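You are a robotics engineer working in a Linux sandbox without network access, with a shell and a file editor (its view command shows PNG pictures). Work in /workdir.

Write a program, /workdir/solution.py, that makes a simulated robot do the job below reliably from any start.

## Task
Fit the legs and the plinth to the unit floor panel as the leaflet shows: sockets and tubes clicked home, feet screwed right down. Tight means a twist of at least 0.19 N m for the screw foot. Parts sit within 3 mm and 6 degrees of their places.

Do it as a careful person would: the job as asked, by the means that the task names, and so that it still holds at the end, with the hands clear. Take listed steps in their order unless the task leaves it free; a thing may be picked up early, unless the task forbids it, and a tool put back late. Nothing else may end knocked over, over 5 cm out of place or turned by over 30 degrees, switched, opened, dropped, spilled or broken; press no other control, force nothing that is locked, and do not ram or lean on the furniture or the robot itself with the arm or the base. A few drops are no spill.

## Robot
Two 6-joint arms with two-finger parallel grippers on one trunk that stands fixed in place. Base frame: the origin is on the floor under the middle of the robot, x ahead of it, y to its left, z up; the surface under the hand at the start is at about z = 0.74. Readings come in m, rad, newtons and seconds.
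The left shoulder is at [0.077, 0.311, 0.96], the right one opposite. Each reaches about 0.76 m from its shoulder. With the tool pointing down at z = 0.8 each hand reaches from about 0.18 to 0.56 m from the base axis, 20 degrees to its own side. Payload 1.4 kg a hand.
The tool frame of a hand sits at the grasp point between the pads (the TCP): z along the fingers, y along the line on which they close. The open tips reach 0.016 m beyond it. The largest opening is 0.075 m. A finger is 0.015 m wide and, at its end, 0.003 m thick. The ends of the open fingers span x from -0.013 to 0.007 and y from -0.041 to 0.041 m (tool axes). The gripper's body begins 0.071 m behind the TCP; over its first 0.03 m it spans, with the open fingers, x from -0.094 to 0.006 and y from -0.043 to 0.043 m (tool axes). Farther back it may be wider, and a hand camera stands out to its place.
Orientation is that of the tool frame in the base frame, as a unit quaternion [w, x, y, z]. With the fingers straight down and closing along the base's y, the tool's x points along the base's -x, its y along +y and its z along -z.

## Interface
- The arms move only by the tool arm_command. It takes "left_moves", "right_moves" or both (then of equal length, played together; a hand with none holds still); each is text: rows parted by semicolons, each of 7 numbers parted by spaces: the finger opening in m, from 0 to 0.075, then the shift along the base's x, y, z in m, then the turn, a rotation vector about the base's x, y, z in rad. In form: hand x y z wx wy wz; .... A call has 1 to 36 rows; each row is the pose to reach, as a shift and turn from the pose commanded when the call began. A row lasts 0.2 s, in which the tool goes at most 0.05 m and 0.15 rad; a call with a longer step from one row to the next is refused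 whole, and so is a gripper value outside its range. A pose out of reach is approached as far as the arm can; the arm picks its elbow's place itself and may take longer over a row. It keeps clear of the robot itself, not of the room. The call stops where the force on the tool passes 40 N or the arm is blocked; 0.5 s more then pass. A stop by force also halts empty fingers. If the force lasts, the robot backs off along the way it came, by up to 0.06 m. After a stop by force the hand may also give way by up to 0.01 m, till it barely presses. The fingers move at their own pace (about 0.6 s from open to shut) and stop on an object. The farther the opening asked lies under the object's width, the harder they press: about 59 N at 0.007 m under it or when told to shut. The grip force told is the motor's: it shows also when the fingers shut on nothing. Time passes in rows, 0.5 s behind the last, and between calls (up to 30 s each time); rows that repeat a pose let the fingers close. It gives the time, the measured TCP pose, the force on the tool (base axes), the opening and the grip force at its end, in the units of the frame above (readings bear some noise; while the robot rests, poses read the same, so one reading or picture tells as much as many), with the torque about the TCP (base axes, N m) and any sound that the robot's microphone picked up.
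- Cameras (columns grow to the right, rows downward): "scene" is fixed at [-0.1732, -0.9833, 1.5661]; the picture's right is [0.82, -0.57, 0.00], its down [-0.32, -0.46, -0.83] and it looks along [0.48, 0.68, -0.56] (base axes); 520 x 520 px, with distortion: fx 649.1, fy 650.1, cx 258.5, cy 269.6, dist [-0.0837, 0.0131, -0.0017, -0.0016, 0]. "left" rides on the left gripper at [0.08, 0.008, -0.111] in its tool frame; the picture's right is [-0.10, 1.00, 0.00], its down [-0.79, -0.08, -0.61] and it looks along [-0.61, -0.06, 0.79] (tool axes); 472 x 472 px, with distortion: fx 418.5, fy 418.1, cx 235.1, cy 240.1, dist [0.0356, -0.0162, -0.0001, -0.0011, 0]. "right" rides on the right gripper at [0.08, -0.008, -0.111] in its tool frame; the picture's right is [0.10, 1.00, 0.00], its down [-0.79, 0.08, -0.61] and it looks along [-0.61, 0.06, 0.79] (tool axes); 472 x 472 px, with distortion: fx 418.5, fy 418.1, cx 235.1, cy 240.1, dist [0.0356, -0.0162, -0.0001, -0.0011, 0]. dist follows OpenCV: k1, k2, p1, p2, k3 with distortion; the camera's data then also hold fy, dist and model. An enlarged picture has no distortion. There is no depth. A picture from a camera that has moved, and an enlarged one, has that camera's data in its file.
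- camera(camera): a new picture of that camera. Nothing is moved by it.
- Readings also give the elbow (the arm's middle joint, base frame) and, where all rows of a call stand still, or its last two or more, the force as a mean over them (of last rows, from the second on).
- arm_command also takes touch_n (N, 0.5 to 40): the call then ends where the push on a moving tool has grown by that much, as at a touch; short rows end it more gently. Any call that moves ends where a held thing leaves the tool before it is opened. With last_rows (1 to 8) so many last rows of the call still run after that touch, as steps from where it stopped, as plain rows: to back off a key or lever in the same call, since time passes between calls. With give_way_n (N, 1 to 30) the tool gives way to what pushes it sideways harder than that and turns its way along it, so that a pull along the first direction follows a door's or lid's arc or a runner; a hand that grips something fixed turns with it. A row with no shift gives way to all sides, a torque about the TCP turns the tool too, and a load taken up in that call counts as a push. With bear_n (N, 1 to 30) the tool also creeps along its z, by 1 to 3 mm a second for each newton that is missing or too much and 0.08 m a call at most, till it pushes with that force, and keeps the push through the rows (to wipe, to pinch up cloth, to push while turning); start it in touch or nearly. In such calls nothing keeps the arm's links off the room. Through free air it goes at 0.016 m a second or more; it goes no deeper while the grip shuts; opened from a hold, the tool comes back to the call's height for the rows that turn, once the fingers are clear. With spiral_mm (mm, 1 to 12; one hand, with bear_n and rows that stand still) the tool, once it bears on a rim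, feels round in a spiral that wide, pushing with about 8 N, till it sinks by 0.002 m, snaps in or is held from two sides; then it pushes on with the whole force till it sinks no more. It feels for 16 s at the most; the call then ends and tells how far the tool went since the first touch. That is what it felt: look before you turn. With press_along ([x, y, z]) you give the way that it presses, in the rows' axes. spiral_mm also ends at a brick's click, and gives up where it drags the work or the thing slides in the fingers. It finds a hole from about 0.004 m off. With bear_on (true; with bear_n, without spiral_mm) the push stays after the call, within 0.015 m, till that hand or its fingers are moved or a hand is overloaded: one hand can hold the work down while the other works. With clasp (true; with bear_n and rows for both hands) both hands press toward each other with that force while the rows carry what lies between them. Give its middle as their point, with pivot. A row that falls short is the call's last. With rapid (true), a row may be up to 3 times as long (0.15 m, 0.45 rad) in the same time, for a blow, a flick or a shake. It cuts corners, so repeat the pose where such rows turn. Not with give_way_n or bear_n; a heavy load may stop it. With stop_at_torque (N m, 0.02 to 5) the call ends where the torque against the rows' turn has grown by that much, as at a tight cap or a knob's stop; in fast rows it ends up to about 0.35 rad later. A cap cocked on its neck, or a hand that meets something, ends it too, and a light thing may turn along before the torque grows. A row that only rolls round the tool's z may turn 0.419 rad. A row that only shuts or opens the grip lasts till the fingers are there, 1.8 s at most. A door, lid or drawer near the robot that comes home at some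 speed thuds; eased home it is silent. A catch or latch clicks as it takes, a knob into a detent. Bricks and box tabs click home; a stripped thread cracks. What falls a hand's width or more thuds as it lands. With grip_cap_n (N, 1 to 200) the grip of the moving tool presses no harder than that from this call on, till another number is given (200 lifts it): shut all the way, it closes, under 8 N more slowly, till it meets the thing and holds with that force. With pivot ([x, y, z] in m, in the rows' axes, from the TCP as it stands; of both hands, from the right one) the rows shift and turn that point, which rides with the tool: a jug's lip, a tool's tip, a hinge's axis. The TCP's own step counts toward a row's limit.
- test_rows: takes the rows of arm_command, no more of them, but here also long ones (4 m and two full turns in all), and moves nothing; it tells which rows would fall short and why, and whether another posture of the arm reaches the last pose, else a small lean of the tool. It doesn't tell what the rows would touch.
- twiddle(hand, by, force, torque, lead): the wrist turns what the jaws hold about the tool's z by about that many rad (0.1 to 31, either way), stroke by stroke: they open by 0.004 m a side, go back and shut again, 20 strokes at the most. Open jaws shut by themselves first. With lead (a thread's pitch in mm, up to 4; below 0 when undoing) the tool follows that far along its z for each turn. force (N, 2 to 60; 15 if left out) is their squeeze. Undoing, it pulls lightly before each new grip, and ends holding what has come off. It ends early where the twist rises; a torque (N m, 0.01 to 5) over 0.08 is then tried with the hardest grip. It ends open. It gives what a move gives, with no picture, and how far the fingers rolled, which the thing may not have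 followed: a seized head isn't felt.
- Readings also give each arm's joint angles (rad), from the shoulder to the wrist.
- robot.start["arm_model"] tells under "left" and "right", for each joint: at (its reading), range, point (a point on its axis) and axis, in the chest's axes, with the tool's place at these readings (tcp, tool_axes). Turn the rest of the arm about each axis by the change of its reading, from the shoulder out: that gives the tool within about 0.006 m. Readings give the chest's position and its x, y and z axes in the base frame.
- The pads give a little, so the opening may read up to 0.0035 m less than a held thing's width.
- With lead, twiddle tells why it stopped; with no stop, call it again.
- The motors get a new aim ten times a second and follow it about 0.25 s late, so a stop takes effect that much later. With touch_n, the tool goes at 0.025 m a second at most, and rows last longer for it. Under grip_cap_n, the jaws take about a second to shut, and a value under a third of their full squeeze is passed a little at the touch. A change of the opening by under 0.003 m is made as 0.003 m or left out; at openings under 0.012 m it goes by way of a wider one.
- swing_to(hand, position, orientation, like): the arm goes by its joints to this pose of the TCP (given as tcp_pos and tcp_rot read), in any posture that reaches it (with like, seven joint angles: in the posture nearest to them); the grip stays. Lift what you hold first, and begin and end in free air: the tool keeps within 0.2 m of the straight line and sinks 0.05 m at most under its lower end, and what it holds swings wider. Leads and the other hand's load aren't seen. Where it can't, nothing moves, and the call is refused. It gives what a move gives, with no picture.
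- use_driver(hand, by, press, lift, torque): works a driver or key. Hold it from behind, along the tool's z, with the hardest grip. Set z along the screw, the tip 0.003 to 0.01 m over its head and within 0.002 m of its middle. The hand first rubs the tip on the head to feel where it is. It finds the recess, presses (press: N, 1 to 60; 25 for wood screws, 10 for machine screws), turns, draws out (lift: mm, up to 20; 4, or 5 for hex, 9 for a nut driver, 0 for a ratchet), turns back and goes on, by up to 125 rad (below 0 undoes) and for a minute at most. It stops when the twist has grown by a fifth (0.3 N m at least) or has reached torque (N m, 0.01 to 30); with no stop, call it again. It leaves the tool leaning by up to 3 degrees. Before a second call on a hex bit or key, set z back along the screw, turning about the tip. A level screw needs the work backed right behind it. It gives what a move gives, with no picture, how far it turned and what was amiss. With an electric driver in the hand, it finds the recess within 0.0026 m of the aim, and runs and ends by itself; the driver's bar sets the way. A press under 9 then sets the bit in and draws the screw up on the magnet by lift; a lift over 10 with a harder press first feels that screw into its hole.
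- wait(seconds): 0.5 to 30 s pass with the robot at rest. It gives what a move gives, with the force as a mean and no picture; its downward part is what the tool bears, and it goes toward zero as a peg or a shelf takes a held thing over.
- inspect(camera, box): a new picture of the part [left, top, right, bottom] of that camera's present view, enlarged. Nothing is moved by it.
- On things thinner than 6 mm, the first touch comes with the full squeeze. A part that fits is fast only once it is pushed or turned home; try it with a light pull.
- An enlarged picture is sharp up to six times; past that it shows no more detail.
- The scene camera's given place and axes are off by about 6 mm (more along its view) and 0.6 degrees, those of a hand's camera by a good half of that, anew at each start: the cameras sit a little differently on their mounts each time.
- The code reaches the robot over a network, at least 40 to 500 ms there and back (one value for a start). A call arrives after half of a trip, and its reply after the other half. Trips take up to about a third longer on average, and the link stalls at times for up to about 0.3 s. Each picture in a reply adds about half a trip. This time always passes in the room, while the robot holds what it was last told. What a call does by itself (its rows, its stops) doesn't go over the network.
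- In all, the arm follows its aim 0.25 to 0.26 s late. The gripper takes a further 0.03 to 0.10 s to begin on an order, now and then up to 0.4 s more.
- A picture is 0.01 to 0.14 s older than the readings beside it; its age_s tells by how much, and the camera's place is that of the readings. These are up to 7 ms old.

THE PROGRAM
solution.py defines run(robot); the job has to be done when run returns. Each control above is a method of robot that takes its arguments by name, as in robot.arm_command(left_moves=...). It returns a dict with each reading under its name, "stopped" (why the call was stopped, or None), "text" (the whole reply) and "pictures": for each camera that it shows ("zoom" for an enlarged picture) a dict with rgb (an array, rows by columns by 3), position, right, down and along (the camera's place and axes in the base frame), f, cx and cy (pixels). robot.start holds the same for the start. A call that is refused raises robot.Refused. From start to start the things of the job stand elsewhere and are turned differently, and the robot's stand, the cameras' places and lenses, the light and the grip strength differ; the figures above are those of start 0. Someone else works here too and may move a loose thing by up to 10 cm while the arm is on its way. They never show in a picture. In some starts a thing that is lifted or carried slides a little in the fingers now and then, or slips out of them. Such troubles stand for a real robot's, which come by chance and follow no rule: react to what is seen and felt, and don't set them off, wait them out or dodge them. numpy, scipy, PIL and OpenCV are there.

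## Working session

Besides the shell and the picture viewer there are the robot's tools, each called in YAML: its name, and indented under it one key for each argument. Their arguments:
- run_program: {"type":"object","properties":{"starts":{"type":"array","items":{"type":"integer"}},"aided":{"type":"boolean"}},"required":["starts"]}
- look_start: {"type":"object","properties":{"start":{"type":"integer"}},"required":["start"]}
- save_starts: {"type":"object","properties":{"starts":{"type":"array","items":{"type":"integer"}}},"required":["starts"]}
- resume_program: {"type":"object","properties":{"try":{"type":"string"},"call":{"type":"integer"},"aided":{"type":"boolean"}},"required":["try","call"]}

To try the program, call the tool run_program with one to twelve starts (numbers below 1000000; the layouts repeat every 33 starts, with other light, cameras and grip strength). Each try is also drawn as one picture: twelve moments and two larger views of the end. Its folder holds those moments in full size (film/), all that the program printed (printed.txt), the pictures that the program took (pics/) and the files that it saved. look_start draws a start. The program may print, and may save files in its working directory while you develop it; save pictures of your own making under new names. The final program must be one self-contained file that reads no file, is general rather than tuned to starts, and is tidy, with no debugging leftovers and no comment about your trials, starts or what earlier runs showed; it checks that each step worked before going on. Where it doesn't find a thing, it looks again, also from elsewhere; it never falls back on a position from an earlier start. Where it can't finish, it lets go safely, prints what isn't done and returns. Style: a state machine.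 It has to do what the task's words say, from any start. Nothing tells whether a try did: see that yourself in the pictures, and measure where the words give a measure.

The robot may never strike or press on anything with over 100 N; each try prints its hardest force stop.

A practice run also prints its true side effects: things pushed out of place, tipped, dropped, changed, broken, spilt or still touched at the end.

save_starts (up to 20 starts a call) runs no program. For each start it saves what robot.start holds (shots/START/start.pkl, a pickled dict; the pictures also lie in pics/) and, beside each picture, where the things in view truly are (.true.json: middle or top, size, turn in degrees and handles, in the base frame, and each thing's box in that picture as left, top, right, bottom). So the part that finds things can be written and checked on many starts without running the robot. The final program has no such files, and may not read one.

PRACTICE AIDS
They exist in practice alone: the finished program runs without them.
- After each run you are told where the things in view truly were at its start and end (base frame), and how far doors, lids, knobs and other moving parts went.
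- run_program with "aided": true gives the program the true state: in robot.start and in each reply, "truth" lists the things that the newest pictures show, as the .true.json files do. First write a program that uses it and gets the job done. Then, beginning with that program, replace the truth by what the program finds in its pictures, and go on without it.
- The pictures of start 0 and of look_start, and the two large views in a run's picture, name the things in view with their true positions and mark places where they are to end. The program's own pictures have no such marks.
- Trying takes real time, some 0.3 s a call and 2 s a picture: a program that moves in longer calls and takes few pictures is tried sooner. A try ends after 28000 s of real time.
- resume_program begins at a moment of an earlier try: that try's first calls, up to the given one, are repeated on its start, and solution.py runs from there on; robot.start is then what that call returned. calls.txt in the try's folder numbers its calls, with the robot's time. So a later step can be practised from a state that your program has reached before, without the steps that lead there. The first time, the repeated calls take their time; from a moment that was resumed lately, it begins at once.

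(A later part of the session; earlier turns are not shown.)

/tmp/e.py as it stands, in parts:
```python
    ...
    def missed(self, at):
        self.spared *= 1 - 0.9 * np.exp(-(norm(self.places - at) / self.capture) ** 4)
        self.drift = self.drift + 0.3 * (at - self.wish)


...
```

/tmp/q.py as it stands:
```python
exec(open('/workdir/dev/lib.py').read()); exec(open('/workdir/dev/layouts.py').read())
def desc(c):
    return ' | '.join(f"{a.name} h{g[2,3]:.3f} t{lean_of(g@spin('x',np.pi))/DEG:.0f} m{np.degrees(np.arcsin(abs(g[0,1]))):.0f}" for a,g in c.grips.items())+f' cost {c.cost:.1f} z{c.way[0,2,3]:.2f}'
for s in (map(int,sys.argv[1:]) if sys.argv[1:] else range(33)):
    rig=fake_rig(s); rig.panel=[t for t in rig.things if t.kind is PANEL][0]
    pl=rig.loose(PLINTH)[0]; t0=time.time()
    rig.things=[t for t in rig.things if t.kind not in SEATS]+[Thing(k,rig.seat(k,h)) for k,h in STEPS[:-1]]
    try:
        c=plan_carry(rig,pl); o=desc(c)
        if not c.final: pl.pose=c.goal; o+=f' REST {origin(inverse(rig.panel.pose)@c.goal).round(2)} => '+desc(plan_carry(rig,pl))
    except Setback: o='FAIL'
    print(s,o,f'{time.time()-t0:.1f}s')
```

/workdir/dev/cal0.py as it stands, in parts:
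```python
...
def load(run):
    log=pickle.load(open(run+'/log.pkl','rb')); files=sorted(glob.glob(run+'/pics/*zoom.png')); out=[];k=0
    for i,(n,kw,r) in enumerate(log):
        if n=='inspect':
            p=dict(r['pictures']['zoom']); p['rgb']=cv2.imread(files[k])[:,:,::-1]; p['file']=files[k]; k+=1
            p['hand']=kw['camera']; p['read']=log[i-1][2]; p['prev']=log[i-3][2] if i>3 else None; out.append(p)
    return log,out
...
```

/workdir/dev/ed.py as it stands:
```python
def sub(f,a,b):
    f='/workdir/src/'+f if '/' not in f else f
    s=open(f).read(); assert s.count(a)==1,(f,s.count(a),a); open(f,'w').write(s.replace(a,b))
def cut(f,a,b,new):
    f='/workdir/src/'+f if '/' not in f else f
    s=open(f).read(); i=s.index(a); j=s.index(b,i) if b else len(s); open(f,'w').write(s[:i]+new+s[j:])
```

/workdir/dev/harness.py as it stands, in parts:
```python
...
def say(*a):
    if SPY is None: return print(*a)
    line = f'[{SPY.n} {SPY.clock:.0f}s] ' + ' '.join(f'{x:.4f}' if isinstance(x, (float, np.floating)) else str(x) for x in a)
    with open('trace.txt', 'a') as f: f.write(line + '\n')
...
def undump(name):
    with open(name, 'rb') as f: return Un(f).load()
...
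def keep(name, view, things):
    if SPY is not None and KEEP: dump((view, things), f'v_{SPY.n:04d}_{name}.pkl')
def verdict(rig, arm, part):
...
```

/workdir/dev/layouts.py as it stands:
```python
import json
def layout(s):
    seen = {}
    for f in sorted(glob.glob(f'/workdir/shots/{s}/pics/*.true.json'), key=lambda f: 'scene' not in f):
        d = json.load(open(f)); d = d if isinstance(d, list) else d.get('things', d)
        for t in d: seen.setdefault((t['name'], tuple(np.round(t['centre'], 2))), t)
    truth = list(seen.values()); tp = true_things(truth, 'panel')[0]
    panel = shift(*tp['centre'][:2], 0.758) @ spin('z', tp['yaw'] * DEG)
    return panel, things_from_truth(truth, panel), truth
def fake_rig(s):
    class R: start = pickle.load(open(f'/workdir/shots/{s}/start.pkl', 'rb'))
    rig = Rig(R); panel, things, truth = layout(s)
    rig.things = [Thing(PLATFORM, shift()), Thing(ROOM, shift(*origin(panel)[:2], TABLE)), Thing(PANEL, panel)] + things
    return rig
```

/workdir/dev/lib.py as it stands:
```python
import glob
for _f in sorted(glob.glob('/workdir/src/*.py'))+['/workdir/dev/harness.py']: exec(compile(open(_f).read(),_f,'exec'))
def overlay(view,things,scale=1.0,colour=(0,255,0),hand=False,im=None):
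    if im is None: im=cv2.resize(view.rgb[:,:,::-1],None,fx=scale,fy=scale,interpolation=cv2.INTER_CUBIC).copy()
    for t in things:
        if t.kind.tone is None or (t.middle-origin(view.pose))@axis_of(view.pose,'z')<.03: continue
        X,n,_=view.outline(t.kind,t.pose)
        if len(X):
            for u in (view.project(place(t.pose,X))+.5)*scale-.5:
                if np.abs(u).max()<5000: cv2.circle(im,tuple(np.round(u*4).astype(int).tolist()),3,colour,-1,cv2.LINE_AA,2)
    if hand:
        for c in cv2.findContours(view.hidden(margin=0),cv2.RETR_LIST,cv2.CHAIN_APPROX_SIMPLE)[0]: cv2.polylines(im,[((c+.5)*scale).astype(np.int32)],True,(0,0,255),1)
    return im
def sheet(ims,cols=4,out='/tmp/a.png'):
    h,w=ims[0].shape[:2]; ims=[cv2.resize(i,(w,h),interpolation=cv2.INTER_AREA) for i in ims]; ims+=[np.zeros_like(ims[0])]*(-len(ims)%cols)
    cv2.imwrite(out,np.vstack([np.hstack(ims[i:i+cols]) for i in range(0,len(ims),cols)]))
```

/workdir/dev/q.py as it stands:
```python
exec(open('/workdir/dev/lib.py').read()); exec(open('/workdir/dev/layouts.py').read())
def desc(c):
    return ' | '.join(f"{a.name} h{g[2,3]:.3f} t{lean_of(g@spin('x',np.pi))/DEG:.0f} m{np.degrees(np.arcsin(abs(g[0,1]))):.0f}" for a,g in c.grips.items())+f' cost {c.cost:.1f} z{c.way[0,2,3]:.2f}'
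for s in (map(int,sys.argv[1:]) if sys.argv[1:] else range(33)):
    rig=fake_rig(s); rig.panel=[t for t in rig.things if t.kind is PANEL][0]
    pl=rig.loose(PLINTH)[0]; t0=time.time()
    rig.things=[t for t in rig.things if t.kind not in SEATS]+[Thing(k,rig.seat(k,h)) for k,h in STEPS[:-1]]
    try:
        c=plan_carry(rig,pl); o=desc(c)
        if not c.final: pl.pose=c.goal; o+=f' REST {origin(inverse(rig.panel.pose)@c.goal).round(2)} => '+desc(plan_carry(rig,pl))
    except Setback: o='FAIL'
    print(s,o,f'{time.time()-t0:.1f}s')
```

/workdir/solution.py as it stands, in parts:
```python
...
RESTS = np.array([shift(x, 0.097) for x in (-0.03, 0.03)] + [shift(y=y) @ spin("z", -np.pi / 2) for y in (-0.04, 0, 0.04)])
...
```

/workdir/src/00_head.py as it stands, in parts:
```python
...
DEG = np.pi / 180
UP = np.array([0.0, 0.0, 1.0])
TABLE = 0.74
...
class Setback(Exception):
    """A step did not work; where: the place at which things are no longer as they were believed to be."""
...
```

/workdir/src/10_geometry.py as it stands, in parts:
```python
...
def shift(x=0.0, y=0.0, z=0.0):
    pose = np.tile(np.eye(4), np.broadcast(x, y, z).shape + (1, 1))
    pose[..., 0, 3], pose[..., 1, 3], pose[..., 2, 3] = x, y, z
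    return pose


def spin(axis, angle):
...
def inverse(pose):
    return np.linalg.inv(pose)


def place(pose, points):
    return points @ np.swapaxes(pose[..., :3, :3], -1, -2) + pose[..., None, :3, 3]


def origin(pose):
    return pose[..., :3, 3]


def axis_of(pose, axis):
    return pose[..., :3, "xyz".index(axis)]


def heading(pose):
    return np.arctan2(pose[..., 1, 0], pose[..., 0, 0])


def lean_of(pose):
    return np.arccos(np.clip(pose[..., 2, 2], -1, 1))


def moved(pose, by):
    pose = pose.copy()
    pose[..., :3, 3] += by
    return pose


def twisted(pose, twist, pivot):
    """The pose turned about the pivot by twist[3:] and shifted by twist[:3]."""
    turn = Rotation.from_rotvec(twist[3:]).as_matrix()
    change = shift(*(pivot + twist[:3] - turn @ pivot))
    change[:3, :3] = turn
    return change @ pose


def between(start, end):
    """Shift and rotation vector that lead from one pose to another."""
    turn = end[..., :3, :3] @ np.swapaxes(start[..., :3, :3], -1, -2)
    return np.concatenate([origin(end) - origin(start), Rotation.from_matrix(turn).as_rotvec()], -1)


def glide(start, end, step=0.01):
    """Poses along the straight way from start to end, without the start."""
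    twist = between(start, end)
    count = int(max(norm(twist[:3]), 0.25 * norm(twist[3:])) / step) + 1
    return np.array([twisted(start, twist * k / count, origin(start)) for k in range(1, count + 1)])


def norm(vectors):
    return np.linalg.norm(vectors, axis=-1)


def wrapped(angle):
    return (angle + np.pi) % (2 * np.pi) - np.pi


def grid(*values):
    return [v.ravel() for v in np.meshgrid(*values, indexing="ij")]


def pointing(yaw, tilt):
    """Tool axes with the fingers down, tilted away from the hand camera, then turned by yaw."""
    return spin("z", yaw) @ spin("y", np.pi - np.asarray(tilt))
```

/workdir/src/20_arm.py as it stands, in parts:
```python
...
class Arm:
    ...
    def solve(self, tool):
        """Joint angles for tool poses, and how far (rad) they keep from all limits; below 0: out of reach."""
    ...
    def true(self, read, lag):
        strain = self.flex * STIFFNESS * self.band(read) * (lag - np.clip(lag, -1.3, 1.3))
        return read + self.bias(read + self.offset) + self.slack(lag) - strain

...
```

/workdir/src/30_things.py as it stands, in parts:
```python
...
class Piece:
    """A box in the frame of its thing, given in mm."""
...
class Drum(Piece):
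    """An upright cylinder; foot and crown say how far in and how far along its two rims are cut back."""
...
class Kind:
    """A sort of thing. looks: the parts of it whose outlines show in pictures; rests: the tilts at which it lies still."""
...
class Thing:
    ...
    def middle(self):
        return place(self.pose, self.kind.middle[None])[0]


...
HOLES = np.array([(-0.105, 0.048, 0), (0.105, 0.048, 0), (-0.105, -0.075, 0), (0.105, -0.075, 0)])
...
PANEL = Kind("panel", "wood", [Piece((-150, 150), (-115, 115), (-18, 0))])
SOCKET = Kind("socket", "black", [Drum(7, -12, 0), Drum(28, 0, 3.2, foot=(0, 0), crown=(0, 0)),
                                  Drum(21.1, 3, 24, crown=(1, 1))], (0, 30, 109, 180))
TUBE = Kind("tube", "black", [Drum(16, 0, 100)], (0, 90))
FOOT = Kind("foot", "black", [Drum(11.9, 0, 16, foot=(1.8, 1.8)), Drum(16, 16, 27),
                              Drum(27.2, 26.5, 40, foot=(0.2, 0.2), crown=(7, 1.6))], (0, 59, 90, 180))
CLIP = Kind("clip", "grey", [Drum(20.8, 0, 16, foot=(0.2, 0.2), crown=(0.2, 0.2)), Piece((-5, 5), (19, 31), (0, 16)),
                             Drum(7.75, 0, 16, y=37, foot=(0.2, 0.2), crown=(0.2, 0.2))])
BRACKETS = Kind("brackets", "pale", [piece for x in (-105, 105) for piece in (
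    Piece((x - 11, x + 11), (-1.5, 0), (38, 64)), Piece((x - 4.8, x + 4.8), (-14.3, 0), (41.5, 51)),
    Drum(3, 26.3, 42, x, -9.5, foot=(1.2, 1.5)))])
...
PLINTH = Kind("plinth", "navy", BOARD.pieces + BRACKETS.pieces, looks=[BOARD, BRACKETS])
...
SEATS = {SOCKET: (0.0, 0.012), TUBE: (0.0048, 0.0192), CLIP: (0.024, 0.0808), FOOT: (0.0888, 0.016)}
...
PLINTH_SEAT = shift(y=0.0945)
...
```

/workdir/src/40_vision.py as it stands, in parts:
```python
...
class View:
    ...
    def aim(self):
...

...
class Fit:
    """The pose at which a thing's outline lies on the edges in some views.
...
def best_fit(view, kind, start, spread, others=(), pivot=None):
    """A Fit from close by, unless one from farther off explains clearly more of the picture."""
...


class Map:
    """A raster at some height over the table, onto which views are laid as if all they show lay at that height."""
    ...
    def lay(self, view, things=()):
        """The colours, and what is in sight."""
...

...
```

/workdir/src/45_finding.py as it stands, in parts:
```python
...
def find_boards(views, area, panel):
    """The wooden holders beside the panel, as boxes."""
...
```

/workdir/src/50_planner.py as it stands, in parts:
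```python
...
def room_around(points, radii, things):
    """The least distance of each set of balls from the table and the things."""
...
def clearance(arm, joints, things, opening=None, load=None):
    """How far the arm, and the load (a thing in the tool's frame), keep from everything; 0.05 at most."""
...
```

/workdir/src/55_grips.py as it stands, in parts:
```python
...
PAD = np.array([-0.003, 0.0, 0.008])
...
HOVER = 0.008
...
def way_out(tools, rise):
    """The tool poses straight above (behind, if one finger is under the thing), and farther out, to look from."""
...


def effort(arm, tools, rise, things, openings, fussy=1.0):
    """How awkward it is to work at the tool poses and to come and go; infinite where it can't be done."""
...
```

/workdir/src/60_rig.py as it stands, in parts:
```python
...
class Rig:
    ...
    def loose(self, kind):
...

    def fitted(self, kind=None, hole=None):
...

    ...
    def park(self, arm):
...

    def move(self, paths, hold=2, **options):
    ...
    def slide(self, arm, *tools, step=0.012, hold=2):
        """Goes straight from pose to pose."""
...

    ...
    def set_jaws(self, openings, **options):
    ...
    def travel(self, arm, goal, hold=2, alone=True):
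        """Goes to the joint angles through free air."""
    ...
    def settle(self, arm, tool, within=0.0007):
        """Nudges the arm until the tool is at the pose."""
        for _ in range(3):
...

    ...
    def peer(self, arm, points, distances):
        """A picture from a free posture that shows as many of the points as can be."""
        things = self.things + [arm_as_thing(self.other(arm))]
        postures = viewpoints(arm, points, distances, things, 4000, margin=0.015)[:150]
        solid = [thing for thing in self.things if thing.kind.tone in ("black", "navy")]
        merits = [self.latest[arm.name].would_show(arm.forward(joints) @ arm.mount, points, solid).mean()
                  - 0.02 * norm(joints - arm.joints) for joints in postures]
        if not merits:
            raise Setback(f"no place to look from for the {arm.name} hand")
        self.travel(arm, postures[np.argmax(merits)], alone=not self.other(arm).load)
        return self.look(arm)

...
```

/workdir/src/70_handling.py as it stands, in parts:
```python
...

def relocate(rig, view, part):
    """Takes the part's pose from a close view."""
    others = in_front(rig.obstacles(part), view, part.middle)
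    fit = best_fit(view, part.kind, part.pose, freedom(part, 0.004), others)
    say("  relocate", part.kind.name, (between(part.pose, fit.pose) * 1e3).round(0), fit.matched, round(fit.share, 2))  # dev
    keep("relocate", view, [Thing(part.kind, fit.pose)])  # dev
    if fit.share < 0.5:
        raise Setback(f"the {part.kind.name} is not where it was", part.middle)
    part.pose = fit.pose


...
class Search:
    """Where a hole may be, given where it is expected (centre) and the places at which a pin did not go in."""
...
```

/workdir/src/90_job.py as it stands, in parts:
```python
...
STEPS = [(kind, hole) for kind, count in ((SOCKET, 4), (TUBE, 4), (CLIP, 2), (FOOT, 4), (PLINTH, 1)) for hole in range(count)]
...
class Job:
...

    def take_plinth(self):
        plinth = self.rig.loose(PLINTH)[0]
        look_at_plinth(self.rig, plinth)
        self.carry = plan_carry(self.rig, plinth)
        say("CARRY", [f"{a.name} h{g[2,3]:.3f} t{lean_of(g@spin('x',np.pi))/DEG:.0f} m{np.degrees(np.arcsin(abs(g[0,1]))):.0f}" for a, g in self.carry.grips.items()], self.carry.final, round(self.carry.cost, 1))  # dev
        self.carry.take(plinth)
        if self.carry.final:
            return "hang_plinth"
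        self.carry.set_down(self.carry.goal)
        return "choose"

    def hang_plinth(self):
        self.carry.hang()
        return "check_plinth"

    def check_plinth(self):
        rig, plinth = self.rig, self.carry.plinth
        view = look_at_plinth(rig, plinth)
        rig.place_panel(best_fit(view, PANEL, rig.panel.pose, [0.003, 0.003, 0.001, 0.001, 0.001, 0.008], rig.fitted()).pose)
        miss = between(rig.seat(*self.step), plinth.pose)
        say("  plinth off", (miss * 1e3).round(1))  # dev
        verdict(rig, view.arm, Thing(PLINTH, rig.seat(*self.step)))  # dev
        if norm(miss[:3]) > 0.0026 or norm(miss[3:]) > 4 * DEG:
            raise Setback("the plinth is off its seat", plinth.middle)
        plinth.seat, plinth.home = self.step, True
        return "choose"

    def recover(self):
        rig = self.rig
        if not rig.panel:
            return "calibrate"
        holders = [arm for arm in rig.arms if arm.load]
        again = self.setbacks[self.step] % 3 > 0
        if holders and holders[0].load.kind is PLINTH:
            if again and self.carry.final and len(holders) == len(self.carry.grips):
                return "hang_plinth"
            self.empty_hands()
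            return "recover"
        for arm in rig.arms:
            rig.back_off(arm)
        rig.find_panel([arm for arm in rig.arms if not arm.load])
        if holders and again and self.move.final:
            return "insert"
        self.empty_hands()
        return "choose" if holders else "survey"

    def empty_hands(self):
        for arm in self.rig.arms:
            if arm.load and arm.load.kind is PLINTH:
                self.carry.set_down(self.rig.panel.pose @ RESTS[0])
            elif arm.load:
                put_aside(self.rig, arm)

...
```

```bash
cd /workdir && cat > src/80_plinth.py <<'E'
# ---------------------------------------------------------------- hanging the plinth

PINS = np.array([(-0.105, -0.0095, 0.0263), (0.105, -0.0095, 0.0263)])
PIN_DEPTH = 0.0137
PLINTH_WEIGHT = 3.5
PLINTH_SKIN = np.column_stack(grid(np.linspace(-0.15, 0.15, 31), (0, 0.016), (0.003, 0.03, 0.06, 0.12)))
EYE = np.array([(0, 0.037, 0.016)])
LEG = Kind("leg", "black", SOCKET.pieces[1:] + [Drum(16, 40, 116), Drum(27.2, 115.3, 128.8, foot=(0.2, 0.2), crown=(7, 1.6))])


def grips_at_end(side):
    """Grips on one end of the plinth, with their widths and drawbacks. The hand may come askew, to reach farther."""
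    heights, tilts, skews = grid([0.07, 0.08, 0.09, 0.105], np.arange(40, 86, 5) * DEG, np.arange(0, 56, 5) * DEG)
    overlap = 0.022 - 0.013 * skews
    bite = (overlap + 0.016 * np.sin(skews)) / np.cos(skews)
    poses = (shift(side * (0.15 - bite / 2), 0.008, heights) @ spin("z", np.pi / 2 + side * (np.pi / 2 - skews))
             @ shift(overlap / 2) @ pointing(0, tilts) @ shift(0.011, 0, -0.0165))
    return poses, 0.016 * np.cos(skews) + bite * np.sin(skews), 5 * skews ** 2


def grips_on_top(places=(0,), drawback=4):
    places, turns, tilts = grid(places, [0, np.pi], np.arange(-20, 61, 5) * DEG)
    poses = shift(places, 0.008, 0.104) @ pointing(turns, tilts) @ shift(*-PAD)
    return poses, np.full(len(tilts), 0.016), drawback + tilts ** 2


def plinth_room(poses, things):
    """How far the plinth keeps from the things at each pose."""
    skin = np.vstack([PLINTH_SKIN, BRACKETS.corners[::4]])
    return room_around(place(poses, skin), 0, [thing for thing in things if thing.kind is not PLINTH])


def plinth_way(start, end, things):
    """Poses that lead from over one pose of the plinth to over another, as low as the things allow."""
    for height in (TABLE + 0.05, TABLE + 0.17):
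        first, last = (moved(pose, (height - pose[2, 3]) * UP) for pose in (start, end))
        way = np.concatenate([first[None], glide(first, last, 0.015)])
        if plinth_room(way, [thing for thing in things if thing.kind is FOOT]).min() > 0.003:
            break
    return way


def plinth_rests(rig, plinth):
    """Poses in which the plinth can stand for a while: between the legs, or on the table on its way to the seat."""
    x, y, turns = grid((-0.03, 0.03), (-0.05, 0, 0.05), np.arange(-120, -59, 15) * DEG)
    rests = [rig.panel.pose @ shift(x, y) @ spin("z", turns), rig.panel.pose @ shift(np.array([-0.03, 0.03]), 0.097)]
    way = glide(plinth.pose, rig.seat(PLINTH, 0))
    rests.append(shift(way[:, 0, 3], way[:, 1, 3], TABLE) @ spin("z", heading(way)))
    rests = np.concatenate(rests)
    stand = [Thing(STAND, plinth.pose)] * bool(TABLE + 0.003 < plinth.pose[2, 3] < TABLE + 0.012)
    return rests[plinth_room(moved(rests, 0.005 * UP), rig.things + stand) > 0.006]


def sight_leg(rig, view, hole, leeway=0.0):
    """The foot of the leg at that hole as the view shows it, or None. Takes the turn of its clip if that shows."""
    base, clip = rig.seat(SOCKET, hole), rig.fitted(CLIP, hole)[0]
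    others = [part for part in rig.fitted() if part.seat[1] != hole]
    leg = best_fit(view, LEG, base, [0.003, 0.003, leeway, 0, 0, 0], others + [clip])
    ring = leg.pose @ inverse(base) @ clip.pose
    fits = [Fit([view], CLIP, ring @ spin("z", turn * DEG), [0.0003] * 3 + [0, 0, 0.05], (6, 4, 2, 2),
                rig.fitted(TUBE) + rig.fitted(FOOT), origin(ring)) for turn in (0, -8, 8, -16, 16, -24, 24)]
    turned = max(fits, key=lambda fit: fit.matched + 4 * (fit is fits[0]))
    say("  leg", hole, (between(base, leg.pose)[:3] * 1e3).round(1), leg.matched, round(leg.share, 2), "clip", round(heading(inverse(base) @ turned.pose) / DEG, 1), turned.matched, [fit.matched for fit in fits])  # dev
    keep(f"leg{hole}", view, [Thing(LEG, leg.pose), Thing(CLIP, turned.pose)])  # dev
    if leg.share < 0.35:
        raise Setback("the legs are not where they were")
    if turned.matched > 25:
        clip.pose = clip.pose @ spin("z", heading(inverse(ring) @ turned.pose))
    return leg.pose


def peer_at_clip(rig, hole):
    """A close picture of the clip at that hole, by the nearer free hand."""
    around = np.column_stack(grid((-0.012, 0.012), (0.03, 0.042), (0.005, 0.02, 0.035)))
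    points = place(rig.seat(CLIP, hole), np.vstack([around, [(0, 0, 0.115), (0, -0.035, -0.02)]]))
    arm = min((arm for arm in rig.arms if not arm.load), key=lambda arm: norm(points[0] - arm.base))
    return rig.peer(arm, points, (0.2, 0.3))


def pin_miss(rig, view, hole, plinth):
    """How far the pin at that hole is off its place, along the panel's axes, if the plinth stands on the panel."""
    seat = sight_leg(rig, view, hole) @ shift(*-HOLES[hole]) @ PLINTH_SEAT
    start = seat @ shift(*place(inverse(rig.seat(PLINTH, 0)), origin(plinth.pose)[None])[0] * (1, 1, 0))
    board = best_fit(view, PLINTH, start, [0.002, 0.002, 0, 0.006, 0.006, 0.006], rig.fitted(), place(start, PINS)[hole])
    miss = (place(inverse(seat) @ board.pose, PINS) - PINS)[hole]
    say("  pin", hole, view.arm.name, (miss * 1e3).round(1), (between(seat, board.pose)[3:] / DEG).round(1), board.matched, round(board.share, 2))  # dev
    keep(f"pin{hole}", view, [Thing(PLINTH, board.pose)])  # dev
    if board.share < 0.35:
        raise Setback("the plinth is not at its seat", plinth.middle)
    plinth.pose = rig.seat(PLINTH, 0) @ shift(*miss)
    return miss


def across_sight(view, point, by):
    """The part of a shift of the point that shows in the picture."""
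    ray = (point - origin(view.pose)) / norm(point - origin(view.pose))
    return by - ray * (by @ ray)


class Carry:
    """The easiest way for one of the teams of hands to bring the plinth from one pose to another, and the doing of it."""

    def __init__(self, rig, start, end, final=False, teams=None):
        self.rig, self.goal, self.final = rig, end, final
        things = [thing for thing in rig.things if thing.kind is not PLINTH]
        self.way = end[None] if teams else plinth_way(start, end @ shift(y=0.012 * final), things)
        right, left = rig.arms
        self.cost, self.grips, self.widths = np.inf, {}, {}
        for team in teams or ({right: grips_at_end(1), left: grips_at_end(-1)}, {right: grips_on_top()}, {left: grips_on_top()}):
            total, grips, widths = 0.0, {}, {}
            for arm, (poses, spans, costs) in team.items():
                for pose in (start, end) * bool(total < self.cost):
                    costs = costs + effort(arm, pose @ poses, 0.0, things + [Thing(PLINTH, pose)], spans + 0.014, 0)
                able = np.flatnonzero(costs < self.cost - total)
                joints, room = arm.solve(self.way[:, None] @ poses[able])
                gaps = clearance(arm, joints, things, spans[able])
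                costs[able[(room.min(0) < 0.02) | (gaps.min(0) < 0.002)]] = np.inf
                total, grips[arm], widths[arm] = total + costs.min(), poses[np.argmin(costs)], spans[np.argmin(costs)]
            if total < self.cost:
                self.cost, self.grips, self.widths = total, grips, widths

    @property
    def pose(self):
        """Where the hands have the plinth."""
        marks = 0.03 * np.vstack([np.eye(3), -np.eye(3)])
        own, now = (place(np.array(tools), marks).reshape(-1, 3)
                    for tools in (list(self.grips.values()), [arm.tool for arm in self.grips]))
        pose = shift(*now.mean(0))
        pose[:3, :3] = Rotation.align_vectors(now - now.mean(0), own - own.mean(0))[0].as_matrix()
        return pose @ shift(*-own.mean(0))

    def know(self, pose):
        self.plinth.pose = pose
        self.grips = {arm: inverse(pose) @ arm.tool for arm in self.grips}

    def go(self, *poses, step=0.012, bearing=PLINTH_WEIGHT):
        """Takes the plinth straight from pose to pose, bearing so much of its weight."""
        path = np.vstack([glide(start, end, step) for start, end in zip((self.pose,) + poses, poses)])
        for arm in self.grips:
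            arm.push = np.r_[bearing / len(self.grips) * UP, 0, 0, 0]
        self.rig.move({arm: arm.solve(path @ grip)[0] for arm, grip in self.grips.items()})
        self.plinth.pose = self.pose

    def grasp(self, plinth, squeeze):
        rig, self.plinth, tools = self.rig, plinth, {}
        for arm in rig.arms:
            rig.park(arm)
        for arm, grip in self.grips.items():
            arm.opening = self.widths[arm] + 0.022
            rig.travel(arm, arm.solve(way_out(plinth.pose @ grip, 0)[1])[0], alone=False)
            view, before = rig.look(arm), plinth.pose
            relocate(rig, view, plinth, 0.3)
            tools[arm] = plinth.pose @ grip
            tools[arm][:3, 3] = origin(before @ grip) + across_sight(view, origin(tools[arm]), between(before @ grip, tools[arm])[:3])
            plinth.pose = before
        for arm, tool in tools.items():
            rig.slide(arm, way_out(tool, 0)[1], tool, step=0.008)
            rig.settle(arm, tool, 0.002)
            arm.push = np.zeros(6)
        rig.set_jaws({arm: 0.0 for arm in tools}, grip_cap_n=squeeze)
        say("  shut", [(round(arm.width, 4), round(float(self.widths[arm]), 4), (between(tools[arm], arm.tool) * 1e3).round(0)) for arm in tools])  # dev
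        if any(abs(arm.width - self.widths[arm] + 0.001) > 0.006 for arm in tools):
            self.let_go()
            raise Setback("the plinth was missed", plinth.middle)
        self.know(plinth.pose)
        for arm in tools:
            arm.load, arm.held_width = Thing(PLINTH, inverse(self.grips[arm])), 0.016

    def take(self, plinth):
        self.grasp(plinth, 30 if len(self.grips) > 1 else 200)
        self.go(moved(plinth.pose, 0.025 * UP), step=0.006)
        self.go(*self.way[[0, -1]])
        say("  carried", [(round(arm.width, 4), arm.force) for arm in self.grips], (between(self.way[-1], self.pose) * 1e3).round(1))  # dev

    def let_go(self):
        for arm in self.grips:
            arm.load = None
        self.rig.set_jaws({arm: self.widths[arm] + 0.014 for arm in self.grips}, grip_cap_n=200)
        for arm in self.grips:
            arm.push = None
            self.rig.slide(arm, way_out(arm.tool, 0)[1], step=0.008)

    def look(self, hole):
        """A picture of the pin at that hole, and the plinth's pose in it."""
        rig, start = self.rig, self.pose
        view = rig.look(rig.arms[1 - hole]) if len(self.grips) > 1 else peer_at_clip(rig, hole)
        board = best_fit(view, PLINTH, start, [0.002] * 3 + [0.012] * 3, rig.fitted(), place(start, PINS)[hole])
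        say("  board", hole, (between(start, board.pose) * 1e3).round(0), board.matched, round(board.share, 2))  # dev
        keep(f"board{hole}", view, [Thing(PLINTH, board.pose)])  # dev
        if board.share < 0.25:
            raise Setback("the plinth has shifted in the fingers")
        return view, board.pose

    def set_down(self, rest):
        if len(self.grips) > 1:
            first, second = (self.look(hole)[1] for hole in (0, 1))
            self.know(twisted(first, between(first, second) / 2, origin(first)))
        self.go(moved(rest, 0.03 * UP), moved(rest, 0.008 * UP))
        self.go(moved(rest, -0.003 * UP), step=0.004, bearing=0)
        self.plinth.pose = moved(self.pose, (rest[2, 3] - self.pose[2, 3]) * UP)
        self.let_go()

    def sight(self):
        """Looks at both pins and legs. Returns the mouths of the eyes."""
        rig, pins, seen, misses = self.rig, place(self.pose, PINS), [], []
        for hole in (0, 1):
            view, board = self.look(hole)
            base = rig.seat(SOCKET, hole)
            leg = across_sight(view, origin(base) + 0.08 * UP, origin(sight_leg(rig, view, hole, 0.002)) - origin(base))
            pin = pins[hole] + across_sight(view, pins[hole], place(board, PINS)[hole] - pins[hole])
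            seen.append(board)
            misses.append(place(rig.fitted(CLIP, hole)[0].pose, EYE)[0] + leg - pin)
        self.know(twisted(seen[0], between(*seen) / 2, origin(seen[0])))
        return misses + place(self.pose, PINS)

    def over(self, points, offsets):
        """The upright pose that has the pins at the points, each off by so much along the panel's axes."""
        first, second = points + np.array(offsets) @ self.goal[:3, :3].T
        along = (second - first) / norm(second - first)
        return (shift(*(first + second) / 2) @ spin("z", np.arctan2(along[1], along[0])) @ spin("y", -np.arcsin(along[2]))
                @ shift(*-PINS.mean(0)))

    def hang(self):
        """Dabs each pin on its eye until it sinks in, then stands the plinth on the panel."""
        self.go(moved(self.goal @ shift(y=0.012), (PIN_DEPTH + HOVER + 0.003) * UP))
        eyes = self.sight()
        sunk, searches = np.zeros(2, bool), [Search(0.0018, 0.002) for _ in PINS]
        offsets, apart = np.zeros((2, 3)), (np.diff(eyes, axis=0) @ self.goal[:3, 0])[0] - norm(PINS[1] - PINS[0])
        for _ in range(16):
            lead = int(sunk[0])
            offsets[lead, :2] = searches[lead].aim()
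            offsets[1 - lead, 0] = offsets[lead, 0] + apart * (2 * lead - 1)
            offsets[:, 2] = np.where(sunk, -0.008, 0.007)
            self.go(self.over(eyes, offsets), step=0.006)
            offsets[:, 2] = -0.011
            self.go(self.over(eyes, offsets), step=0.004, bearing=PLINTH_WEIGHT / 2)
            misses = (place(self.pose, PINS) - eyes) @ self.goal[:3, :3]
            sunk = misses[:, 2] < -0.0055
            say("  peck", lead, (searches[lead].wish * 1e3).round(1), (misses * 1e3).round(1).tolist(), sunk, [arm.force for arm in self.grips])  # dev
            offsets[:, :2] = misses[:, :2]
            if sunk.all():
                offsets[:, 2] = -PIN_DEPTH - 0.003
                self.go(self.over(eyes, offsets), step=0.004, bearing=0)
                self.plinth.pose = self.goal
                return self.let_go()
            if not sunk[lead]:
                searches[lead].missed(misses[lead, :2])
            offsets[:, 2] = np.where(sunk, -0.008, 0.007)
            self.go(self.over(eyes, offsets), step=0.005)
        self.go(self.over(eyes, [(0, 0, HOVER)] * 2), step=0.005)
        raise Setback("the plinth's pins did not go in")


def look_at_plinth(rig, plinth):
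    """Takes the plinth's pose from a wide view."""
    points = place(plinth.pose, np.column_stack(grid(np.linspace(-0.16, 0.16, 7), (-0.02,), (0.01, 0.06, 0.13))))
    arm = min(rig.arms, key=lambda arm: norm(plinth.middle - 0.1 * axis_of(plinth.pose, "y") - arm.base))
    relocate(rig, rig.peer(arm, points, (0.3, 0.42)), plinth, 0.4)


def plan_carry(rig, plinth):
    """The first Carry toward the plinth's seat: straight there, or to a rest for a new grip."""
    seat = rig.seat(PLINTH, 0)
    direct = Carry(rig, plinth.pose, seat, True)
    ways = [(direct.cost, direct)]
    for rest in plinth_rests(rig, plinth) if direct.cost > 14 else ():
        first = Carry(rig, plinth.pose, rest)
        if first.cost < np.inf:
            ways.append((first.cost + Carry(rig, rest, seat, True).cost, first))
    cost, carry = min(ways, key=lambda way: way[0])
    if cost == np.inf:
        raise Setback("the plinth cannot be brought to its seat")
    return carry


def set_straight(rig, plinth):
    """Slides the hung plinth lengthwise with one hand, while the other watches a pin."""
    families = (grips_on_top((-0.05, 0, 0.05), 0), grips_at_end(1), grips_at_end(-1))
    carry = Carry(rig, plinth.pose, plinth.pose, teams=[{arm: grips} for arm in rig.arms for grips in families])
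    if carry.cost == np.inf:
        raise Setback("the plinth cannot be reached")
    (holder, grip), = carry.grips.items()
    say("  STRAIGHT", holder.name, origin(grip).round(2), round(lean_of(grip @ spin("x", np.pi)) / DEG), round(np.degrees(np.arcsin(abs(grip[0, 1])))))  # dev
    carry.grasp(plinth, 12)
    try:
        hole = int(np.argmax(norm(place(plinth.pose, PINS) - (origin(holder.tool) + holder.base) / 2)))
        view = peer_at_clip(rig, hole)
        for _ in range(8):
            aside = pin_miss(rig, view, hole, plinth)[0]
            if abs(aside) < 0.0008:
                break
            carry.go(carry.pose @ shift(-0.8 * aside), step=0.001, bearing=0)
            view = rig.look(view.arm)
    finally:
        carry.let_go()
E
python3 - <<'P'
exec(open('/workdir/dev/ed.py').read())
P
cat dev/ed.py
```

```text
def sub(f,a,b):
    f='/workdir/src/'+f if '/' not in f else f
    s=open(f).read(); assert s.count(a)==1,(f,s.count(a),a); open(f,'w').write(s.replace(a,b))
def cut(f,a,b,new):
    f='/workdir/src/'+f if '/' not in f else f
    s=open(f).read(); i=s.index(a); j=s.index(b,i) if b else len(s); open(f,'w').write(s[:i]+new+s[j:])
```

```bash
cd /workdir && python3 - <<'P'
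exec(open('/workdir/dev/lib.py').read())
import json
for s in (15,24):
    for f in glob.glob(f'shots/{s}/pics/*scene*.true.json'):
        d=json.load(open(f)); d = d if isinstance(d, list) else d.get('things', d)
        print(s,[(t['name'],t['centre'],t['size']) for t in d if 'plinth' in t['name'] or 'holder' in t['name'] or 'stand' in t['name']])
job=undump('runs/030_start0/ck_0994_recover.pkl')[0]
print([(t.kind.name,(t.kind.pieces[0].half*2e3).round(),t.middle.round(3)) for t in job.rig.things if t.kind.tone=='wood'])
c=undump('runs/020_start15/cal.pkl'); rig=c[0]; views=rig.views
panel=c[1] if not isinstance(c[1],Thing) else c[1].pose
print([((t.kind.pieces[0].half*2e3).round(),t.middle.round(3),round(heading(t.pose)/DEG)) for t in find_boards(views,((0.56,-0.1),(0.27,0.64)),panel)])
m=Map(0.0005,TABLE+0.005,(0.66,-0.1),(0.1,0.1)); ims=[]
for v in views:
    rgb,seen=m.lay(v)
    if seen.mean()>.9: ims.append(np.ascontiguousarray(rgb[:,:,::-1]))
print(len(ims)); sheet(ims[:8],4)
P
```

```text
15 [('plinth clip', [0.47, -0.524, 0.748], [0.042, 0.065, 0.016]), ('short navy plinth', [0.758, -0.09, 0.8], [0.3, 0.031, 0.12]), ('leg parts holder', [0.525, 0.165, 0.751], [0.16, 0.16, 0.022])]
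24 [('plinth clip', [0.304, 0.537, 0.748], [0.042, 0.065, 0.016]), ('plinth clip', [0.332, -0.356, 0.748], [0.042, 0.065, 0.016]), ('short navy plinth', [0.652, 0.123, 0.8], [0.3, 0.031, 0.12]), ('leg parts holder', [0.425, -0.215, 0.751], [0.16, 0.16, 0.022])]
[('panel', array([300., 230.,  18.]), array([ 0.49 , -0.028,  0.746])), ('holder', array([108.,  44.,  32.]), array([ 0.828, -0.113,  0.756])), ('holder', array([154.,  56.,  32.]), array([ 0.699, -0.019,  0.756])), ('holder', array([176., 172.,  22.]), array([0.526, 0.257, 0.751])), ('holder', array([176., 176.,  22.]), array([ 0.51 , -0.279,  0.751]))]
[(array([ 93., 150.,  32.]), array([ 0.686, -0.1  ,  0.756]), -2), (array([168., 168.,  22.]), array([0.534, 0.166, 0.751]), -90), (array([168., 176.,  22.]), array([ 0.53 , -0.366,  0.751]), -90)]
7
```

View /tmp/a.png

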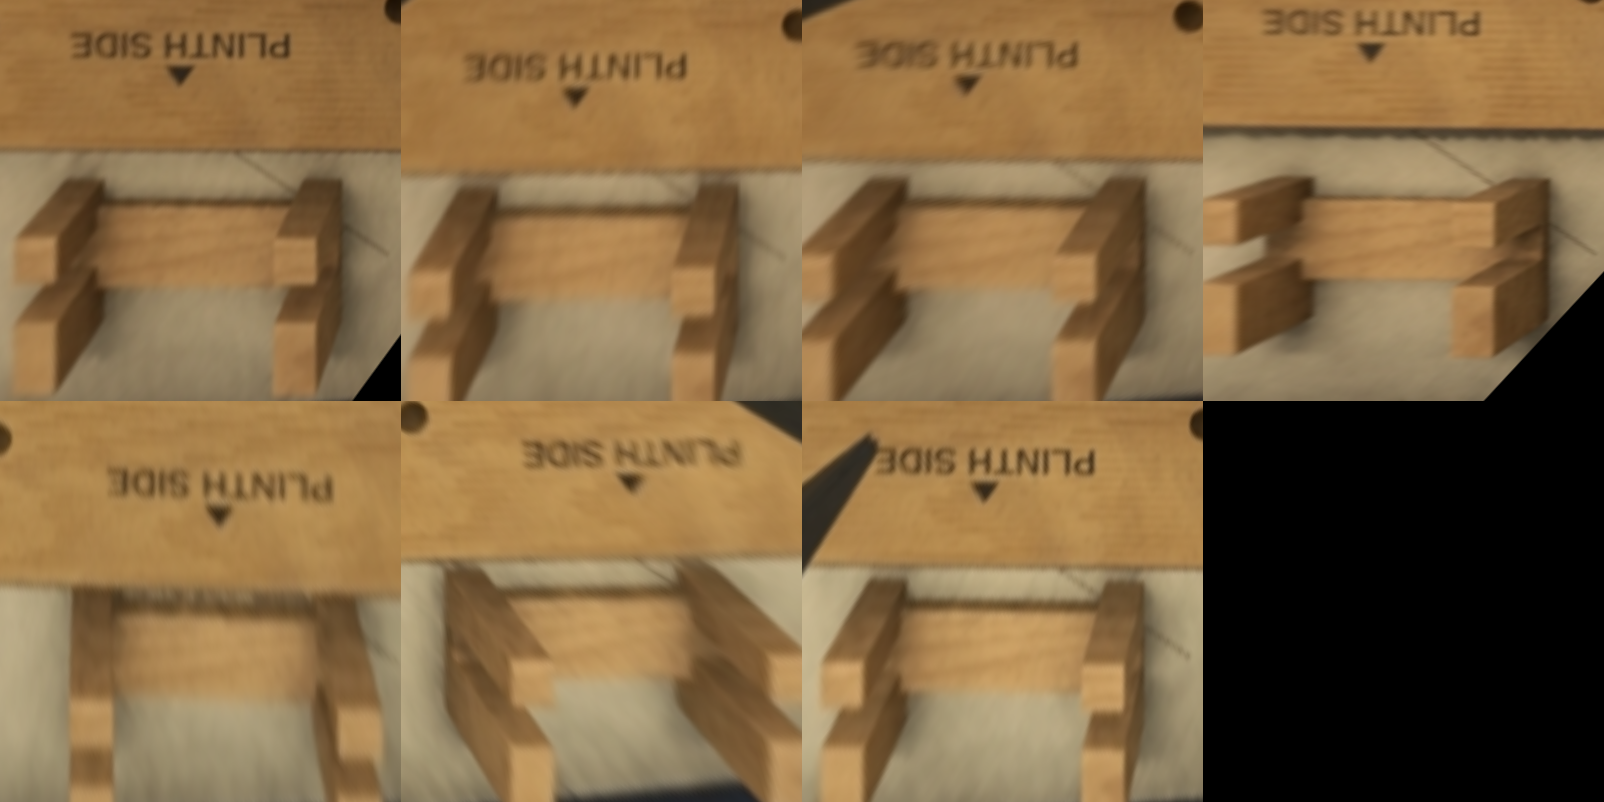

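```bash
cd /workdir && python3 - <<'P'
exec(open('/workdir/dev/lib.py').read())
c=undump('runs/020_start15/cal.pkl'); rig=c[0]; views=rig.views
ims=[]
for h in (0.005,0.03,0.036,0.042,0.048,0.054):
    m=Map(0.0005,TABLE+h,(0.66,-0.1),(0.07,0.1)); st=[]
    for v in views:
        rgb,seen=m.lay(v)
        if seen.mean()>.9: st.append(rgb[:,:,::-1].astype(np.float32))
    im=np.mean(st,0).astype(np.uint8).copy(); cv2.putText(im,f'{h}',(5,20),0,.6,(0,0,255),2); ims.append(im)
sheet(ims,3)
P
```

```text
(no output)
```

View /tmp/a.png

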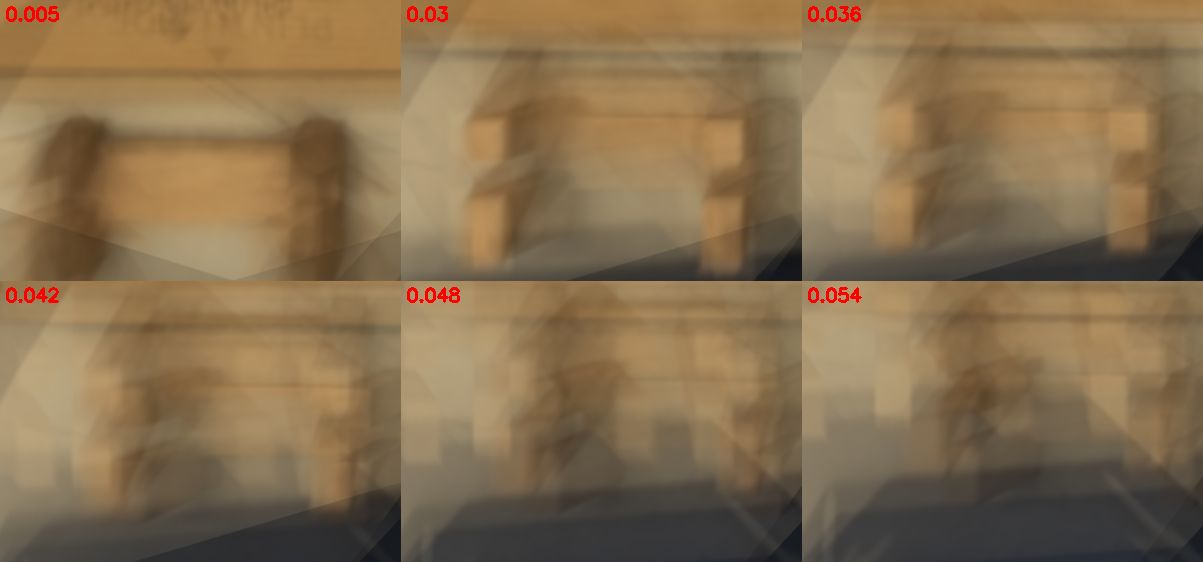

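```bash
cd /workdir && python3 - <<'P'
exec(open('/workdir/dev/ed.py').read())
sub('80_plinth.py','EYE = np.array','STAND = Kind("stand", None, [Piece((-72, 72), (-22, 54), (-5, 28))])\nEYE = np.array')
sub('80_plinth.py','(TABLE + 0.05, TABLE + 0.17)','(TABLE + 0.055, TABLE + 0.17)')
sub('70_handling.py','def relocate(rig, view, part):','def relocate(rig, view, part, least=0.5):')
sub('70_handling.py','if fit.share < 0.5:\n        raise Setback(f"the {part.kind.name} is not','if fit.share < least:\n        raise Setback(f"the {part.kind.name} is not')
sub('60_rig.py','''        solid = [thing for thing in self.things if thing.kind.tone in ("black", "navy")]
        merits''','''        solid = [thing for thing in self.things if thing.kind.tone in ("black", "navy")] + things[-1:]
        merits''')
cut('90_job.py','    def take_plinth(self):','    def recover(self):','''    def take_plinth(self):
        plinth = self.rig.loose(PLINTH)[0]
        for hole in (0, 1):
            sight_leg(self.rig, peer_at_clip(self.rig, hole), hole)
        look_at_plinth(self.rig, plinth)
        self.carry = plan_carry(self.rig, plinth)
        say("CARRY", [f"{a.name} h{g[2,3]:.3f} t{lean_of(g@spin('x',np.pi))/DEG:.0f} m{np.degrees(np.arcsin(abs(g[0,1]))):.0f}" for a, g in self.carry.grips.items()], self.carry.final, round(self.carry.cost, 1))  # dev
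        self.carry.take(plinth)
        if self.carry.final:
            return "hang_plinth"
        self.carry.set_down(self.carry.goal)
        return "choose"

    def hang_plinth(self):
        self.carry.hang()
        return "check_plinth"

    def check_plinth(self):
        rig, plinth = self.rig, self.carry.plinth
        for turn in range(5):
            misses = np.array([pin_miss(rig, peer_at_clip(rig, hole), hole, plinth) for hole in (0, 1)])
            eyes = np.array([place(inverse(rig.seat(*clip.seat)) @ clip.pose, EYE)[0] - EYE[0] for clip in rig.fitted(CLIP)])
            verdict(rig, rig.arms[0], Thing(PLINTH, rig.seat(*self.step)))  # dev
            if norm(misses - eyes).max() > 0.005 or np.abs(misses[:, 1:]).max() > 0.004:
                raise Setback("the plinth's pins are not in the eyes", plinth.middle)
            if abs(misses[:, 0].mean()) < 0.0013 + 0.0002 * turn:
                plinth.seat, plinth.home = self.step, True
                return "choose"
            set_straight(rig, plinth)
        raise Setback("the plinth stays off its seat", plinth.middle)

''')
sub('90_job.py','self.carry.set_down(self.rig.panel.pose @ RESTS[0])','self.carry.set_down(self.rig.seat(PLINTH, 0) @ shift(0.02, 0.003) if self.carry.final else self.carry.goal)')
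P
sed -i 's/^    try:$/    if s==15: rig.things.append(Thing(Kind("holder","wood",[Piece((-46,46),(-75,75),(-22,10))]),shift(0.686,-0.1,0.762)))\n    try:/' dev/q.py
(python3 dev/q.py 12 15 31 27 24 19 0 1 2 3 4 5 6 7 8 9 > /tmp/p1.txt & python3 dev/q.py 10 11 13 14 16 17 18 20 21 22 23 25 26 28 29 30 32 > /tmp/p2.txt; wait); cat /tmp/p1.txt /tmp/p2.txt
```

```text
12 right h0.100 t70 m30 | left h0.100 t70 m25 cost 3.2 z0.91 REST [-0.03  0.05  0.  ] => left h0.109 t30 m0 cost 4.5 z0.91 27.2s
15 FAIL 1.5s
31 FAIL 3.6s
27 right h0.099 t75 m20 | left h0.100 t70 m25 cost 2.7 z0.91 REST [-0.03  0.05  0.  ] => left h0.111 t15 m0 cost 4.3 z0.91 15.7s
24 right h0.099 t75 m15 | left h0.067 t65 m25 cost 2.5 z0.80 0.8s
19 right h0.100 t70 m40 | left h0.099 t75 m20 cost 5.6 z0.80 0.4s
0 right h0.097 t80 m30 | left h0.099 t75 m15 cost 3.3 z0.80 0.5s
1 right h0.100 t70 m35 | left h0.075 t70 m10 cost 3.4 z0.80 0.7s
2 right h0.097 t80 m25 | left h0.099 t75 m25 cost 3.3 z0.80 0.5s
3 right h0.097 t80 m40 | left h0.090 t55 m5 cost 5.4 z0.80 0.8s
4 right h0.099 t75 m15 | left h0.075 t70 m20 cost 2.3 z0.80 0.6s
5 right h0.070 t55 m25 | left h0.069 t60 m5 cost 2.2 z0.80 0.9s
6 right h0.067 t65 m10 | left h0.099 t75 m25 cost 2.5 z0.80 0.8s
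7 right h0.069 t60 m10 | left h0.085 t70 m20 cost 2.1 z0.80 0.8s
8 right h0.075 t70 m25 | left h0.099 t75 m15 cost 2.6 z0.80 0.6s
9 right h0.072 t50 m15 | left h0.097 t80 m20 cost 2.3 z0.80 0.8s
10 right h0.072 t50 m5 | left h0.097 t80 m35 cost 3.2 z0.80 1.5s
11 right h0.075 t70 m25 | left h0.099 t75 m15 cost 2.9 z0.80 1.1s
13 right h0.100 t70 m35 | left h0.069 t60 m10 cost 3.2 z0.80 1.4s
14 right h0.099 t75 m5 | left h0.075 t70 m30 cost 3.0 z0.80 1.4s
16 right h0.076 t40 m10 | left h0.097 t80 m30 cost 2.7 z0.80 1.7s
17 right h0.069 t60 m20 | left h0.075 t70 m10 cost 2.2 z0.80 1.5s
18 right h0.069 t60 m25 | left h0.072 t50 m5 cost 2.4 z0.80 1.9s
20 right h0.069 t60 m10 | left h0.069 t60 m20 cost 2.1 z0.80 2.0s
21 right h0.097 t80 m30 | left h0.090 t55 m10 cost 2.7 z0.80 1.7s
22 right h0.097 t80 m25 | left h0.069 t60 m10 cost 2.6 z0.80 1.5s
23 right h0.067 t65 m30 | left h0.099 t75 m10 cost 2.8 z0.80 1.2s
25 right h0.097 t80 m40 | left h0.070 t55 m5 cost 5.6 z0.80 1.5s
26 right h0.090 t55 m5 | left h0.097 t80 m40 cost 5.8 z0.80 1.3s
28 right h0.076 t40 m10 | left h0.097 t80 m20 cost 2.2 z0.80 1.5s
29 right h0.100 t70 m15 | left h0.097 t80 m25 cost 2.7 z0.80 1.1s
30 right h0.072 t50 m20 | left h0.072 t50 m5 cost 1.9 z0.80 1.9s
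32 right h0.075 t70 m15 | left h0.097 t80 m35 cost 3.5 z0.80 1.1s/workdir/src/80_plinth.py:115: RuntimeWarning: invalid value encountered in scalar subtract
  able = np.flatnonzero(costs < self.cost - total)
```

```bash
cd /workdir && cat > /tmp/q3.py <<'P'
exec(open('/workdir/dev/lib.py').read()); exec(open('/workdir/dev/layouts.py').read())
for s in map(int,sys.argv[1:]):
    rig=fake_rig(s); rig.panel=[t for t in rig.things if t.kind is PANEL][0]
    pl=rig.loose(PLINTH)[0]
    rig.things=[t for t in rig.things if t.kind not in SEATS]+[Thing(k,rig.seat(k,h)) for k,h in STEPS[:-1]]
    if s==15: rig.things.append(Thing(Kind("holder","wood",[Piece((-46,46),(-75,75),(-22,10))]),shift(0.686,-0.1,0.762)))
    things=[t for t in rig.things if t is not pl]
    print('==',s,origin(pl.pose),[(t.kind.name,t.middle.round(2)) for t in things if t.kind.name=='holder'])
    for pose in [pl.pose]+list(plinth_rests(rig,pl)):
        if abs(wrapped(heading(pose)-heading(pl.pose)))>.5: continue
        o=f'{origin(pose).round(3)} '
        for arm,side in zip(rig.arms,(1,-1)):
            poses,spans,dr=grips_at_end(side); sk=np.round(np.sqrt(dr/5)/DEG)
            e=effort(arm,pose@poses,0.0,things+[Thing(PLINTH,pose)],spans+0.014,0); e0=effort(arm,pl.pose@poses,0.0,things+[Thing(PLINTH,pl.pose)],spans+0.014,0)
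            f=lambda m: sorted(set(sk[m].astype(int).tolist()))
            o+=f'{arm.name} {f(e<99)} both {f(e+e0<99)} '
        print(o)
P
python3 /tmp/q3.py 15 31
```

```text
== 15 [ 0.7572 -0.0901  0.74  ] [('holder', array([0.52, 0.16, 0.75])), ('holder', array([ 0.69, -0.1 ,  0.76]))]
[ 0.757 -0.09   0.74 ] right [50, 55] both [50, 55] left [35, 40, 45, 50, 55] both [35, 40, 45, 50, 55] 
[ 0.747 -0.091  0.74 ] right [45, 50, 55] both [50, 55] left [35, 40, 45, 50, 55] both [35, 40, 45, 50, 55] 
== 31 [ 0.7372 -0.0441  0.745 ] [('holder', array([ 0.56, -0.36,  0.75]))]
[ 0.737 -0.044  0.745] right [50, 55] both [50, 55] left [20, 25, 30, 35, 40, 45, 50, 55] both [20, 25, 30, 35, 40, 45, 50, 55] 
[ 0.69  -0.075  0.74 ] right [30, 35, 40, 45, 55] both [] left [15, 20, 25, 30, 35, 40, 45, 50, 55] both [20, 25, 30, 35, 40, 45, 50, 55] 
[ 0.683 -0.08   0.74 ] right [30, 35, 40, 50] both [] left [10, 15, 20, 25, 30, 35, 40, 45, 50, 55] both [20, 25, 30, 35, 40, 45, 50, 55] 
[ 0.675 -0.085  0.74 ] right [25, 30, 35, 40] both [] left [10, 15, 20, 25, 30, 35, 40, 45, 50, 55] both [20, 25, 30, 35, 40, 45, 50, 55] 
```

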